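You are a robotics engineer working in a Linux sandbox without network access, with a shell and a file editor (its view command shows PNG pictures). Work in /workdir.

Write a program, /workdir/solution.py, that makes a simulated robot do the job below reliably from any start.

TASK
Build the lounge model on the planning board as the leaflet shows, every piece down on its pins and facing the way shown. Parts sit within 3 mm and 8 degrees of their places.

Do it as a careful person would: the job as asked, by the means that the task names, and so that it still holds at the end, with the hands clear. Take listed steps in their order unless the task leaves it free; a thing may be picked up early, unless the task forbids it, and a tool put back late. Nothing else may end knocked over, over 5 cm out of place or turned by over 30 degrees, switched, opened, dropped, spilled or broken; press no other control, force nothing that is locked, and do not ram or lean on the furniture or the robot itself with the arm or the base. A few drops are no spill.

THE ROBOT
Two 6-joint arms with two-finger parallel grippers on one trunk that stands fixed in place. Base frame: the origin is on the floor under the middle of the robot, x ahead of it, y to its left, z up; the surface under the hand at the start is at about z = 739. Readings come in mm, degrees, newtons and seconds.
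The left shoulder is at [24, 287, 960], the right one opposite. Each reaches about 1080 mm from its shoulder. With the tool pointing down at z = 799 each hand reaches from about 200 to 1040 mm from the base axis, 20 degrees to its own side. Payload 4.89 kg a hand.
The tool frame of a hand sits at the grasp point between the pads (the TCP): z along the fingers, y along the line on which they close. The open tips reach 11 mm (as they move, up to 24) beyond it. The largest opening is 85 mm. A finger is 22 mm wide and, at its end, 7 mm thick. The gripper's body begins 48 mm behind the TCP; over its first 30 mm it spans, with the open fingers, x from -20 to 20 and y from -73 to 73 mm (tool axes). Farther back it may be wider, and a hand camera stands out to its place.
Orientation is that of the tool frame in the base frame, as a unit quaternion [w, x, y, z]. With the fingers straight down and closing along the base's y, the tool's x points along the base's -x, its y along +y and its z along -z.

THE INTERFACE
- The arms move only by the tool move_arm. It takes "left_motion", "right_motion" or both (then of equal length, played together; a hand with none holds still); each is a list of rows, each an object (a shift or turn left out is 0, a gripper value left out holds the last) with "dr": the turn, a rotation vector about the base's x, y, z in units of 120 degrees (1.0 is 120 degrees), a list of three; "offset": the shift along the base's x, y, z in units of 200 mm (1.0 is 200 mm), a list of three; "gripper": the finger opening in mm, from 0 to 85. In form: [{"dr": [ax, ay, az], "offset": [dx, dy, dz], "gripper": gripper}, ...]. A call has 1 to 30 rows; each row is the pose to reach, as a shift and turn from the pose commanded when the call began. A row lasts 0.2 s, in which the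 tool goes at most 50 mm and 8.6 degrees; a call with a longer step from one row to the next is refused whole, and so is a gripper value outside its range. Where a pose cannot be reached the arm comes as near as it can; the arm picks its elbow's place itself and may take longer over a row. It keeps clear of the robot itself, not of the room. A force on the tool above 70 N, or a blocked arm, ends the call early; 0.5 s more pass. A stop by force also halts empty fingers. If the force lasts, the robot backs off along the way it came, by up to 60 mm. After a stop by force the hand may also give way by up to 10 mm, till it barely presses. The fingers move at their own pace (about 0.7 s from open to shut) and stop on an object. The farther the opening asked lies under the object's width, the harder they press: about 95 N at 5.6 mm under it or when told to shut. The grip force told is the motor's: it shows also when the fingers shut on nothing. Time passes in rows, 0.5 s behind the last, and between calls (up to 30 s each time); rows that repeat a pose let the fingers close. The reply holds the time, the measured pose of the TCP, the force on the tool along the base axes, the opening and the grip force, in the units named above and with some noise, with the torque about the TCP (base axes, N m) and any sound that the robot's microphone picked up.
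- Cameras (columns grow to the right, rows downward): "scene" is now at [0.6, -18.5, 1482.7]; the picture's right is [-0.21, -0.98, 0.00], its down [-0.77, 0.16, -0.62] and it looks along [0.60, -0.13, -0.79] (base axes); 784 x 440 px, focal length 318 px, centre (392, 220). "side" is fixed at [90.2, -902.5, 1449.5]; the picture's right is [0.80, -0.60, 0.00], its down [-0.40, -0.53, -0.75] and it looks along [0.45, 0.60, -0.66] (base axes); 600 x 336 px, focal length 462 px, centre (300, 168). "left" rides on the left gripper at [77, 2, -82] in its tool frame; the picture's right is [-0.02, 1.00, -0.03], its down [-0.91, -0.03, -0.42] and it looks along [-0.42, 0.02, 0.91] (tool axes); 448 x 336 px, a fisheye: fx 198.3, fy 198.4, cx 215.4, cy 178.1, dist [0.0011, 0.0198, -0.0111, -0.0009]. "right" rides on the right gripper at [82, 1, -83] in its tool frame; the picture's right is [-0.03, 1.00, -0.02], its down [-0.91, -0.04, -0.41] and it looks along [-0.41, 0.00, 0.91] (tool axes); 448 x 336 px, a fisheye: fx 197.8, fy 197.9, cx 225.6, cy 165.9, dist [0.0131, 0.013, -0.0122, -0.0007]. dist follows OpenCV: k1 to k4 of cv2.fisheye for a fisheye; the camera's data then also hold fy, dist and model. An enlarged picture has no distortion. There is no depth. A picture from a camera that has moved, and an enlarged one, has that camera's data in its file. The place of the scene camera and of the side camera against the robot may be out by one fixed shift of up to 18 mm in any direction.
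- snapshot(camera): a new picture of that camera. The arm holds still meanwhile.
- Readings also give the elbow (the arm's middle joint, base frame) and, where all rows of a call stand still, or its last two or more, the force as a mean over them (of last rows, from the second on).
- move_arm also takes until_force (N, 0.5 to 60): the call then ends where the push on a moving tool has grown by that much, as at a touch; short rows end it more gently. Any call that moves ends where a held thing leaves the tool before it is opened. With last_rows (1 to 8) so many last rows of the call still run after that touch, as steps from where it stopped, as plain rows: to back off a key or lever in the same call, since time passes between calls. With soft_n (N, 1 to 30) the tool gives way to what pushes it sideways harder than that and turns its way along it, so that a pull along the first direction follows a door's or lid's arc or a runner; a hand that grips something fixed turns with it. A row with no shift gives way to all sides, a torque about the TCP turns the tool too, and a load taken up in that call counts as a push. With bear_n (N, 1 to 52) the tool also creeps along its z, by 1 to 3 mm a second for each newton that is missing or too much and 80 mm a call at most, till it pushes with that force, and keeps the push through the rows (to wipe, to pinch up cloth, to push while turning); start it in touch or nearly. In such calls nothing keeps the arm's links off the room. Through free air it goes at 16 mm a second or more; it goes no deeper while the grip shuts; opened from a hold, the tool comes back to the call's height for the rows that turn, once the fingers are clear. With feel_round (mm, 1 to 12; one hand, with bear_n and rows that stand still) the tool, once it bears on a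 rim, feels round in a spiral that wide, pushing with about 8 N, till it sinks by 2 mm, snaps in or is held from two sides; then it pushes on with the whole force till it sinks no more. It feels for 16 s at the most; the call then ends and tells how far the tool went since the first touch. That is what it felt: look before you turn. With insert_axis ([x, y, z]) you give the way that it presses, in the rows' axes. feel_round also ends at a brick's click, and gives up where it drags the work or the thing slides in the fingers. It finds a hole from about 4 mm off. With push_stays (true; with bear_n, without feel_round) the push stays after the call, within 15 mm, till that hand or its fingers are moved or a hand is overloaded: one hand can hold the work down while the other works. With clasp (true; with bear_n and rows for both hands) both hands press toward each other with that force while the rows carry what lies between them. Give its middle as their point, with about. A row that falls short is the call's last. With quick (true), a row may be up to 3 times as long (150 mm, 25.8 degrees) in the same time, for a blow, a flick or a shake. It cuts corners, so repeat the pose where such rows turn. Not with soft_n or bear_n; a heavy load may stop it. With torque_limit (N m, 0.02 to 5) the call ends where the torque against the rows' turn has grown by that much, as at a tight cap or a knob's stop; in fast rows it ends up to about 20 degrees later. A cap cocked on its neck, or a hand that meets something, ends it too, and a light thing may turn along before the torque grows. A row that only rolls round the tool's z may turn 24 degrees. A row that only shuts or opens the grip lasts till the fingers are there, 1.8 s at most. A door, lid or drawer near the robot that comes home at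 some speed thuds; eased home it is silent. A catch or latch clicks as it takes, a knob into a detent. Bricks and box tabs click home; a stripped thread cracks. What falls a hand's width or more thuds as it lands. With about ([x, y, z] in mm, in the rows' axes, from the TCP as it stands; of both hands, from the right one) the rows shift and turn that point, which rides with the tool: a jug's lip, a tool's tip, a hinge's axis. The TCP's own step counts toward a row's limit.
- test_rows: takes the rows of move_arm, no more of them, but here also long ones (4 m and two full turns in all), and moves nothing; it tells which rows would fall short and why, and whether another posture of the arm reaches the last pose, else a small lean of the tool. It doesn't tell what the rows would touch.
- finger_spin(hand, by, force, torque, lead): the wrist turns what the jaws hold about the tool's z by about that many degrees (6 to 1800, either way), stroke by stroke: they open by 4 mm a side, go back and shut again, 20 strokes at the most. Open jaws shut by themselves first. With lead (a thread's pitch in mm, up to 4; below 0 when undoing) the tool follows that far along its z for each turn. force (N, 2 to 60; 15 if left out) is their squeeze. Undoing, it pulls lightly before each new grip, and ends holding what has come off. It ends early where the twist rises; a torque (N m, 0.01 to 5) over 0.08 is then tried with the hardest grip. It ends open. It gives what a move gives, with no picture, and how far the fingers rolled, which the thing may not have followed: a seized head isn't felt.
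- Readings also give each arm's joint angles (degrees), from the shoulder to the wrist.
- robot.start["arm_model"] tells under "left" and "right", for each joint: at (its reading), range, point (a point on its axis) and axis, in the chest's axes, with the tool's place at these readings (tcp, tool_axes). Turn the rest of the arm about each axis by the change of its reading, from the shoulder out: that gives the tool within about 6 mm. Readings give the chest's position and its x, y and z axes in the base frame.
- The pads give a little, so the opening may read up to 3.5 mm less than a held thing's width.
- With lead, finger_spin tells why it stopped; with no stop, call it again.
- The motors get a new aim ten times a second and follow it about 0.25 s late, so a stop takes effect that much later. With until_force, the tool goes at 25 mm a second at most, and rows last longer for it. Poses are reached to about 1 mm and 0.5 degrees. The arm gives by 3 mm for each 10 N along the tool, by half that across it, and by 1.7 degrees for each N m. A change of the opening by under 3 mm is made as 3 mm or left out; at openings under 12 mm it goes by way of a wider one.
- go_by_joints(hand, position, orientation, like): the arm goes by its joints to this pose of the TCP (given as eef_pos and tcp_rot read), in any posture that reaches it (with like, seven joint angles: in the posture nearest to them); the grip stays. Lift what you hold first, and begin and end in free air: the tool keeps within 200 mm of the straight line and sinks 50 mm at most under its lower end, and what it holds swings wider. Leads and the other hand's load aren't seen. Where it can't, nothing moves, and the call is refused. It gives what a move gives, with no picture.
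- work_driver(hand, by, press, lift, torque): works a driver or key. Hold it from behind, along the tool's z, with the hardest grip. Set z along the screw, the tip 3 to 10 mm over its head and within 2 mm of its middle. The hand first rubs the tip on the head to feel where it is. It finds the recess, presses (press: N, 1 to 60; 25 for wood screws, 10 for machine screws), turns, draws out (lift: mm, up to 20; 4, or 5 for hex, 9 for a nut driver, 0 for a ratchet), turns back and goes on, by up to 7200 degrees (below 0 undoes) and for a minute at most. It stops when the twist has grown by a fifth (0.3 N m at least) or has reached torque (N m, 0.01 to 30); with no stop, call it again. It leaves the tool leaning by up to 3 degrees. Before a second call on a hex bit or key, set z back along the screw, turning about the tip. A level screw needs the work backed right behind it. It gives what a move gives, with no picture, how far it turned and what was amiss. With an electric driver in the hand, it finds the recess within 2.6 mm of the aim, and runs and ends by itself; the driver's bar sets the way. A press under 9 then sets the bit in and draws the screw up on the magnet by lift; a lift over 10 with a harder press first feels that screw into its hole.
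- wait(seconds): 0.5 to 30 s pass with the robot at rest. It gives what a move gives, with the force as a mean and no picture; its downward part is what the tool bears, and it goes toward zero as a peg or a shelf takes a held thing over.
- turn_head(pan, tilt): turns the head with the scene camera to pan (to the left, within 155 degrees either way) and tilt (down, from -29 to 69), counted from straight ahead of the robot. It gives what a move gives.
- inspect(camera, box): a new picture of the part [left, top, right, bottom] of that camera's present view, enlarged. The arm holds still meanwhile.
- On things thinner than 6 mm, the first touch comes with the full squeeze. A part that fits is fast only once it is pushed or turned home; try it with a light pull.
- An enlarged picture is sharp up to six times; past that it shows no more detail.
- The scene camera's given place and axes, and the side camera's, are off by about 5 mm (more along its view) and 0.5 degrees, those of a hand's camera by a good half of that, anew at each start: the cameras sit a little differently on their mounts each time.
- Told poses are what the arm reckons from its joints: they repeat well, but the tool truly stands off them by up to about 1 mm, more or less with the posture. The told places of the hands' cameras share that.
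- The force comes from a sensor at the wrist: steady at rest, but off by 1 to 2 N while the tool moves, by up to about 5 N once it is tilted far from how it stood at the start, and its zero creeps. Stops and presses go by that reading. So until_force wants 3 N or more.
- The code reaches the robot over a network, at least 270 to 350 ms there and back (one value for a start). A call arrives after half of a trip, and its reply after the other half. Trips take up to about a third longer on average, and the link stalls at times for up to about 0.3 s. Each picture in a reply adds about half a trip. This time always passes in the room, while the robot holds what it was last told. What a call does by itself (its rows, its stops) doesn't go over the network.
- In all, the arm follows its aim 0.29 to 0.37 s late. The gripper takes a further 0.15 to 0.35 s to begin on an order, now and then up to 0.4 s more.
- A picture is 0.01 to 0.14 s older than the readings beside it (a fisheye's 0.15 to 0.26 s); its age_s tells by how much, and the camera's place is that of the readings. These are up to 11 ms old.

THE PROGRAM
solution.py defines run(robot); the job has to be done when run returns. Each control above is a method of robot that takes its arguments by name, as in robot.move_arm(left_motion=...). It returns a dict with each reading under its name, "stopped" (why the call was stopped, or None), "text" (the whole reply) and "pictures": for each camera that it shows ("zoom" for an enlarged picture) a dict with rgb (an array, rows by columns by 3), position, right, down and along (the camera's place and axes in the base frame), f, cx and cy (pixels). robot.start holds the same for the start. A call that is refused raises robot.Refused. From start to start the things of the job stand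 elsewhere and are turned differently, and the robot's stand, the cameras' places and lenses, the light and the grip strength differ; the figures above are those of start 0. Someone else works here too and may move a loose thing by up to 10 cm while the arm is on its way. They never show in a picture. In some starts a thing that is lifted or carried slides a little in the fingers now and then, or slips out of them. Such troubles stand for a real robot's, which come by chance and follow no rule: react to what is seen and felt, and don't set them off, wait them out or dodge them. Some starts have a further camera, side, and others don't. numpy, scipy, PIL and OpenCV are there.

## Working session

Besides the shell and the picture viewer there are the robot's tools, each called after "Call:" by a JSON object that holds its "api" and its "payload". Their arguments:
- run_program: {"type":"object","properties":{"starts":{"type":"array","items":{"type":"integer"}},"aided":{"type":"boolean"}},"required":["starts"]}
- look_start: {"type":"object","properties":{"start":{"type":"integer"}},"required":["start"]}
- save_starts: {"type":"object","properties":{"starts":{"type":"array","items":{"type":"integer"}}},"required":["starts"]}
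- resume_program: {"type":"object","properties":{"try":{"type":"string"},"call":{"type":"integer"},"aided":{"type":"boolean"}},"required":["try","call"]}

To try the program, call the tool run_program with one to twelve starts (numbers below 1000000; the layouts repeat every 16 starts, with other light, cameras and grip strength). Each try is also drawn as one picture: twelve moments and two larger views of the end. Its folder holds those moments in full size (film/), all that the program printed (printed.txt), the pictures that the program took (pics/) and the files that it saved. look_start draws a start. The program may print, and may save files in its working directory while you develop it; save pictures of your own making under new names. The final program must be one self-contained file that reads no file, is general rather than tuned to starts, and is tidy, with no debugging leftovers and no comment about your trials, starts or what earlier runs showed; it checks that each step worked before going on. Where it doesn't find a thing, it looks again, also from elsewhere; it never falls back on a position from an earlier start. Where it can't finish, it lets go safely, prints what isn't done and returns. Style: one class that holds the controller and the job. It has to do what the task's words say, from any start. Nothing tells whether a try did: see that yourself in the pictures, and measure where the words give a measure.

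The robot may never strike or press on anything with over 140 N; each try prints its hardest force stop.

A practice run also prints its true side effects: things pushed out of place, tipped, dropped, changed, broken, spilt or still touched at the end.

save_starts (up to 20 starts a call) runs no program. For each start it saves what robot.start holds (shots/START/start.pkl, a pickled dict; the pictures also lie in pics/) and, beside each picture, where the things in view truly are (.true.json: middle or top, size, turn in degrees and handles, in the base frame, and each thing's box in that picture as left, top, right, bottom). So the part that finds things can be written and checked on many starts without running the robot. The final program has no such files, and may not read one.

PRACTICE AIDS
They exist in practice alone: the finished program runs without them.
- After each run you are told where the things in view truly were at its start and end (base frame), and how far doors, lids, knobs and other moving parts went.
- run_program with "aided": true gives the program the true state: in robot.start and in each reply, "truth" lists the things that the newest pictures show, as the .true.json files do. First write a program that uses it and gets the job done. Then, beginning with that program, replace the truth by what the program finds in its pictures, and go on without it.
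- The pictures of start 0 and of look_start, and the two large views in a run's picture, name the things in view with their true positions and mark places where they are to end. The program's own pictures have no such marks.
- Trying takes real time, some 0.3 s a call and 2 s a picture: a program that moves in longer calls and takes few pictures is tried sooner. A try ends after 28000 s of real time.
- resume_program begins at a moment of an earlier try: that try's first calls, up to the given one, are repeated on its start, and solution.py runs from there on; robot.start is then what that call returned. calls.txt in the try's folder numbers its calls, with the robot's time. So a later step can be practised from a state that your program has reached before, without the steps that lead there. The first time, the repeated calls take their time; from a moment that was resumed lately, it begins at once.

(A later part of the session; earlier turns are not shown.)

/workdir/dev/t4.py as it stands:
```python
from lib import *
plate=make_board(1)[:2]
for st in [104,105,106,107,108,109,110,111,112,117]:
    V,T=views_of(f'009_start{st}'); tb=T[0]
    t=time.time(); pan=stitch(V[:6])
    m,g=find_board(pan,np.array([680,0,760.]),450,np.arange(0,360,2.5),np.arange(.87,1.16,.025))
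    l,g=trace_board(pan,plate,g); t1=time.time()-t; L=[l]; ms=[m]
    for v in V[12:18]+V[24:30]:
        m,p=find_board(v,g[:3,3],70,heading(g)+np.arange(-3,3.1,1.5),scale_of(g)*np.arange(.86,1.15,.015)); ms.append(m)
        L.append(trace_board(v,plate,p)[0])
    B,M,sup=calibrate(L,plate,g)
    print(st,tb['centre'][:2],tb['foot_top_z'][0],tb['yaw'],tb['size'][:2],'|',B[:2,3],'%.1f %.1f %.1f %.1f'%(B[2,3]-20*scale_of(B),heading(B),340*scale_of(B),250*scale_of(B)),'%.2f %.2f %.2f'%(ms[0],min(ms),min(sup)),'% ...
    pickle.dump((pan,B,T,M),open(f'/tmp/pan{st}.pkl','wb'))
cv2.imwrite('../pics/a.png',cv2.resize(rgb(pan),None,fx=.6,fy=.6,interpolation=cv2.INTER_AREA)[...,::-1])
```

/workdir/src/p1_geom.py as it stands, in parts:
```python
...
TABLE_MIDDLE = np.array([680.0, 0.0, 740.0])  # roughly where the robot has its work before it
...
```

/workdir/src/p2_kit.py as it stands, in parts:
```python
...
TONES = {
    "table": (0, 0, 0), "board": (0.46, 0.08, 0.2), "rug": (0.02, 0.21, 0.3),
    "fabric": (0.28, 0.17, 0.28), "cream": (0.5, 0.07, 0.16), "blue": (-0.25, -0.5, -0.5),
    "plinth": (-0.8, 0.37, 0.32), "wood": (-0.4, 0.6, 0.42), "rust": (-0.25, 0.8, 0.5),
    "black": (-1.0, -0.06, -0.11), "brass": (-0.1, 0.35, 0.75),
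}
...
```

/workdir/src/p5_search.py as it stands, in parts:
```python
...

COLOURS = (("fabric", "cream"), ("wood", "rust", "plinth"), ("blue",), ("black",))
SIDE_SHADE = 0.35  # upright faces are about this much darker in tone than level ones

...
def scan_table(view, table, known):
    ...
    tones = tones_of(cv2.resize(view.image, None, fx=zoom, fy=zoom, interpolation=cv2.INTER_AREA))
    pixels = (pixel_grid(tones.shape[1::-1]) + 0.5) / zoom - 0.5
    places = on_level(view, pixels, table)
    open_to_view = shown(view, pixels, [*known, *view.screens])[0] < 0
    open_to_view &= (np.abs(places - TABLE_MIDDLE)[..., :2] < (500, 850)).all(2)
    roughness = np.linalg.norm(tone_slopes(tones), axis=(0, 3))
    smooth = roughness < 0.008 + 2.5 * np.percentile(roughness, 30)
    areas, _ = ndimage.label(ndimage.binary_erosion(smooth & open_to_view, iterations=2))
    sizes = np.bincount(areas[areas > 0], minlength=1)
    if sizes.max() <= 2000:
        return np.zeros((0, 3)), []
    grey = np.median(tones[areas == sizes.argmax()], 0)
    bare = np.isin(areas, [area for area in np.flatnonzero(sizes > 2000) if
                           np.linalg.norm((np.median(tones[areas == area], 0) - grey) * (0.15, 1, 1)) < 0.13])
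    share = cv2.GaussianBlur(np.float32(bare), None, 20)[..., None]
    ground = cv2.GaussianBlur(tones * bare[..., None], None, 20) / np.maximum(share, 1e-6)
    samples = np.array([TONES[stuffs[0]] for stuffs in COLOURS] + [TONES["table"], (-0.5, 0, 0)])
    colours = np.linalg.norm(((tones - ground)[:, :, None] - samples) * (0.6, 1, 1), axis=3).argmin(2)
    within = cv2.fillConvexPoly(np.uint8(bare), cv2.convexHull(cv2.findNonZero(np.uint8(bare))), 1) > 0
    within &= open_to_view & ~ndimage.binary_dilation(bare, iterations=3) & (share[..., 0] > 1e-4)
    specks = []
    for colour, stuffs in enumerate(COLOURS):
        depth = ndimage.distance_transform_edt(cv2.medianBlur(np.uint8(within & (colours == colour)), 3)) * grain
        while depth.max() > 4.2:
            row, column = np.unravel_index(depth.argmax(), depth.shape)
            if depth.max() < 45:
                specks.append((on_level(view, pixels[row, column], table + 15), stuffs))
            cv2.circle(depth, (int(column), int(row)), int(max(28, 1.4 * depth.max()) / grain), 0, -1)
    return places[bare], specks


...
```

View /workdir/pics/a.png

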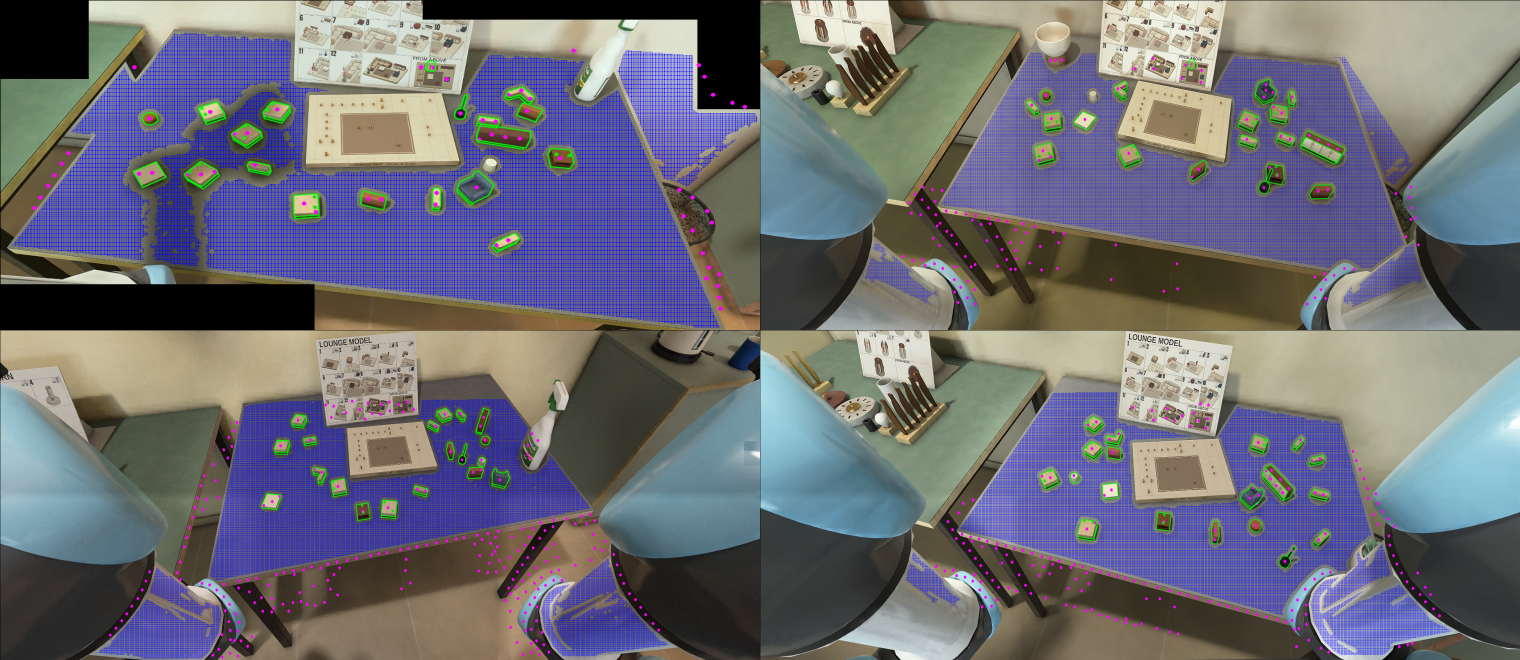

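```bash
cd /workdir && python3 - <<'EOF'
p='src/p5_search.py'; s=open(p).read()
s=s.replace('''    sizes = np.bincount(areas[areas > 0], minlength=1)
    if sizes.max() <= 2000:''','''    sizes = np.bincount(areas[(areas > 0) & (np.linalg.norm(places - TABLE_MIDDLE, axis=2) < 520)], minlength=1)
    if sizes.max() <= 1000:''').replace("sizes > 2000","sizes > 1000")
s=s.replace('''    samples = np.array([TONES[stuffs[0]] for stuffs in COLOURS] + [TONES["table"], (-0.5, 0, 0)])
    colours = np.linalg.norm(((tones - ground)[:, :, None] - samples) * (0.6, 1, 1), axis=3).argmin(2)
''','''    light, red, yellow = np.moveaxis(tones - ground, 2, 0)
    colours = {("fabric", "cream"): (light + yellow > 0.2) & (red < 0.35), ("wood", "rust"): red > 0.3,
               ("blue",): red + yellow < -0.4, ("black",): (light < -0.6) & (red < 0.15)}
''')
s=s.replace('''    for colour, stuffs in enumerate(COLOURS):
        depth = ndimage.distance_transform_edt(cv2.medianBlur(np.uint8(within & (colours == colour)), 3)) * grain
''','''    for stuffs, coloured in colours.items():
        depth = ndimage.distance_transform_edt(cv2.medianBlur(np.uint8(within & coloured), 3)) * grain
''')
s=s.replace('''COLOURS = (("fabric", "cream"), ("wood", "rust", "plinth"), ("blue",), ("black",))
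''','')
open(p,'w').write(s)
EOF
cd dev; export OMP_NUM_THREADS=1 OPENBLAS_NUM_THREADS=1; (timeout 550 python3 t7.py 96 98 99 100 101 102 103 104 > /tmp/o1 & timeout 550 python3 t7.py 105 106 107 108 109 110 111 112 117 > /tmp/o2; wait); cat /tmp/o1 /tmp/o2
```

```text
96 68 0.7 30.9 err [  2.28   1.49] mg 0.023 ['sideboard 0.71', 'table top 0.75'] {} ['seat 0.40'] []
98 66 0.4 32.5 err [  2.94   0.80] mg 0.007 ['backrest 0.66', 'sideboard 0.70'] {} ['backrest 0.40'] []
99 53 0.2 20.3 err [  1.73   1.21] mg 0.025 ['sideboard 0.67', 'armrest 0.77'] {} ['corner backrest 0.49'] []
100 62 0.2 24.6 err [  2.80   2.53] mg 0.038 ['table top 0.70', 'armrest 0.80'] {} ['corner backrest 0.41'] []
101 80 0.2 36.1 err [  9.23   1.40] mg 0.031 ['sideboard 0.68', 'backrest 0.73'] {} ['corner backrest 0.38'] []
102 84 0.2 39.2 err [  7.92   1.54] mg 0.029 ['sideboard 0.66', 'table top 0.69'] {} ['sideboard 0.35'] []
103 77 0.4 31.3 err [  3.36   0.77] mg 0.038 ['armrest 0.76', 'armrest 0.76'] {} ['table top 0.46'] []
104 49 0.5 21.0 err [  2.78   1.63] mg 0.033 ['sideboard 0.60', 'armrest 0.75'] {} ['corner backrest 0.39'] []
105 89 1.2 39.6 err [  3.14   1.25] mg 0.029 ['sideboard 0.65', 'armrest 0.70'] {} ['corner backrest 0.44'] []
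106 77 0.5 31.0 err [  2.90   1.15] mg 0.027 ['lamp shade 0.67', 'table frame 0.75'] {} ['corner backrest 0.43'] []
107 53 0.3 25.4 err [  4.86   1.44] mg 0.033 ['sideboard 0.66', 'armrest 0.70'] {} ['corner backrest 0.41'] []
108 104 0.4 38.1 err [  3.09   1.93] mg 0.031 ['sideboard 0.65', 'table top 0.71'] {} ['pouffe 0.46'] []
109 119 0.3 44.7 err [  3.22   0.68] mg 0.035 ['sideboard 0.67', 'table top 0.73'] {} ['armrest 0.42'] []
110 59 0.7 29.2 err [  3.84   1.55] mg 0.016 ['lamp shade 0.73', 'table frame 0.73'] {} ['seat 0.41'] []
111 55 0.5 21.6 err [  2.90   2.20] mg 0.032 ['sideboard 0.66', 'armrest 0.76'] {} ['table top 0.43'] []
112 89 0.6 34.5 err [  1.96   1.66] mg 0.031 ['sideboard 0.66', 'armrest 0.78'] {} ['corner seat 0.37'] []
117 85 0.4 31.2 err [  3.46   0.76] mg 0.033 ['sideboard 0.69', 'armrest 0.74'] {} ['backrest 0.42'] []
```

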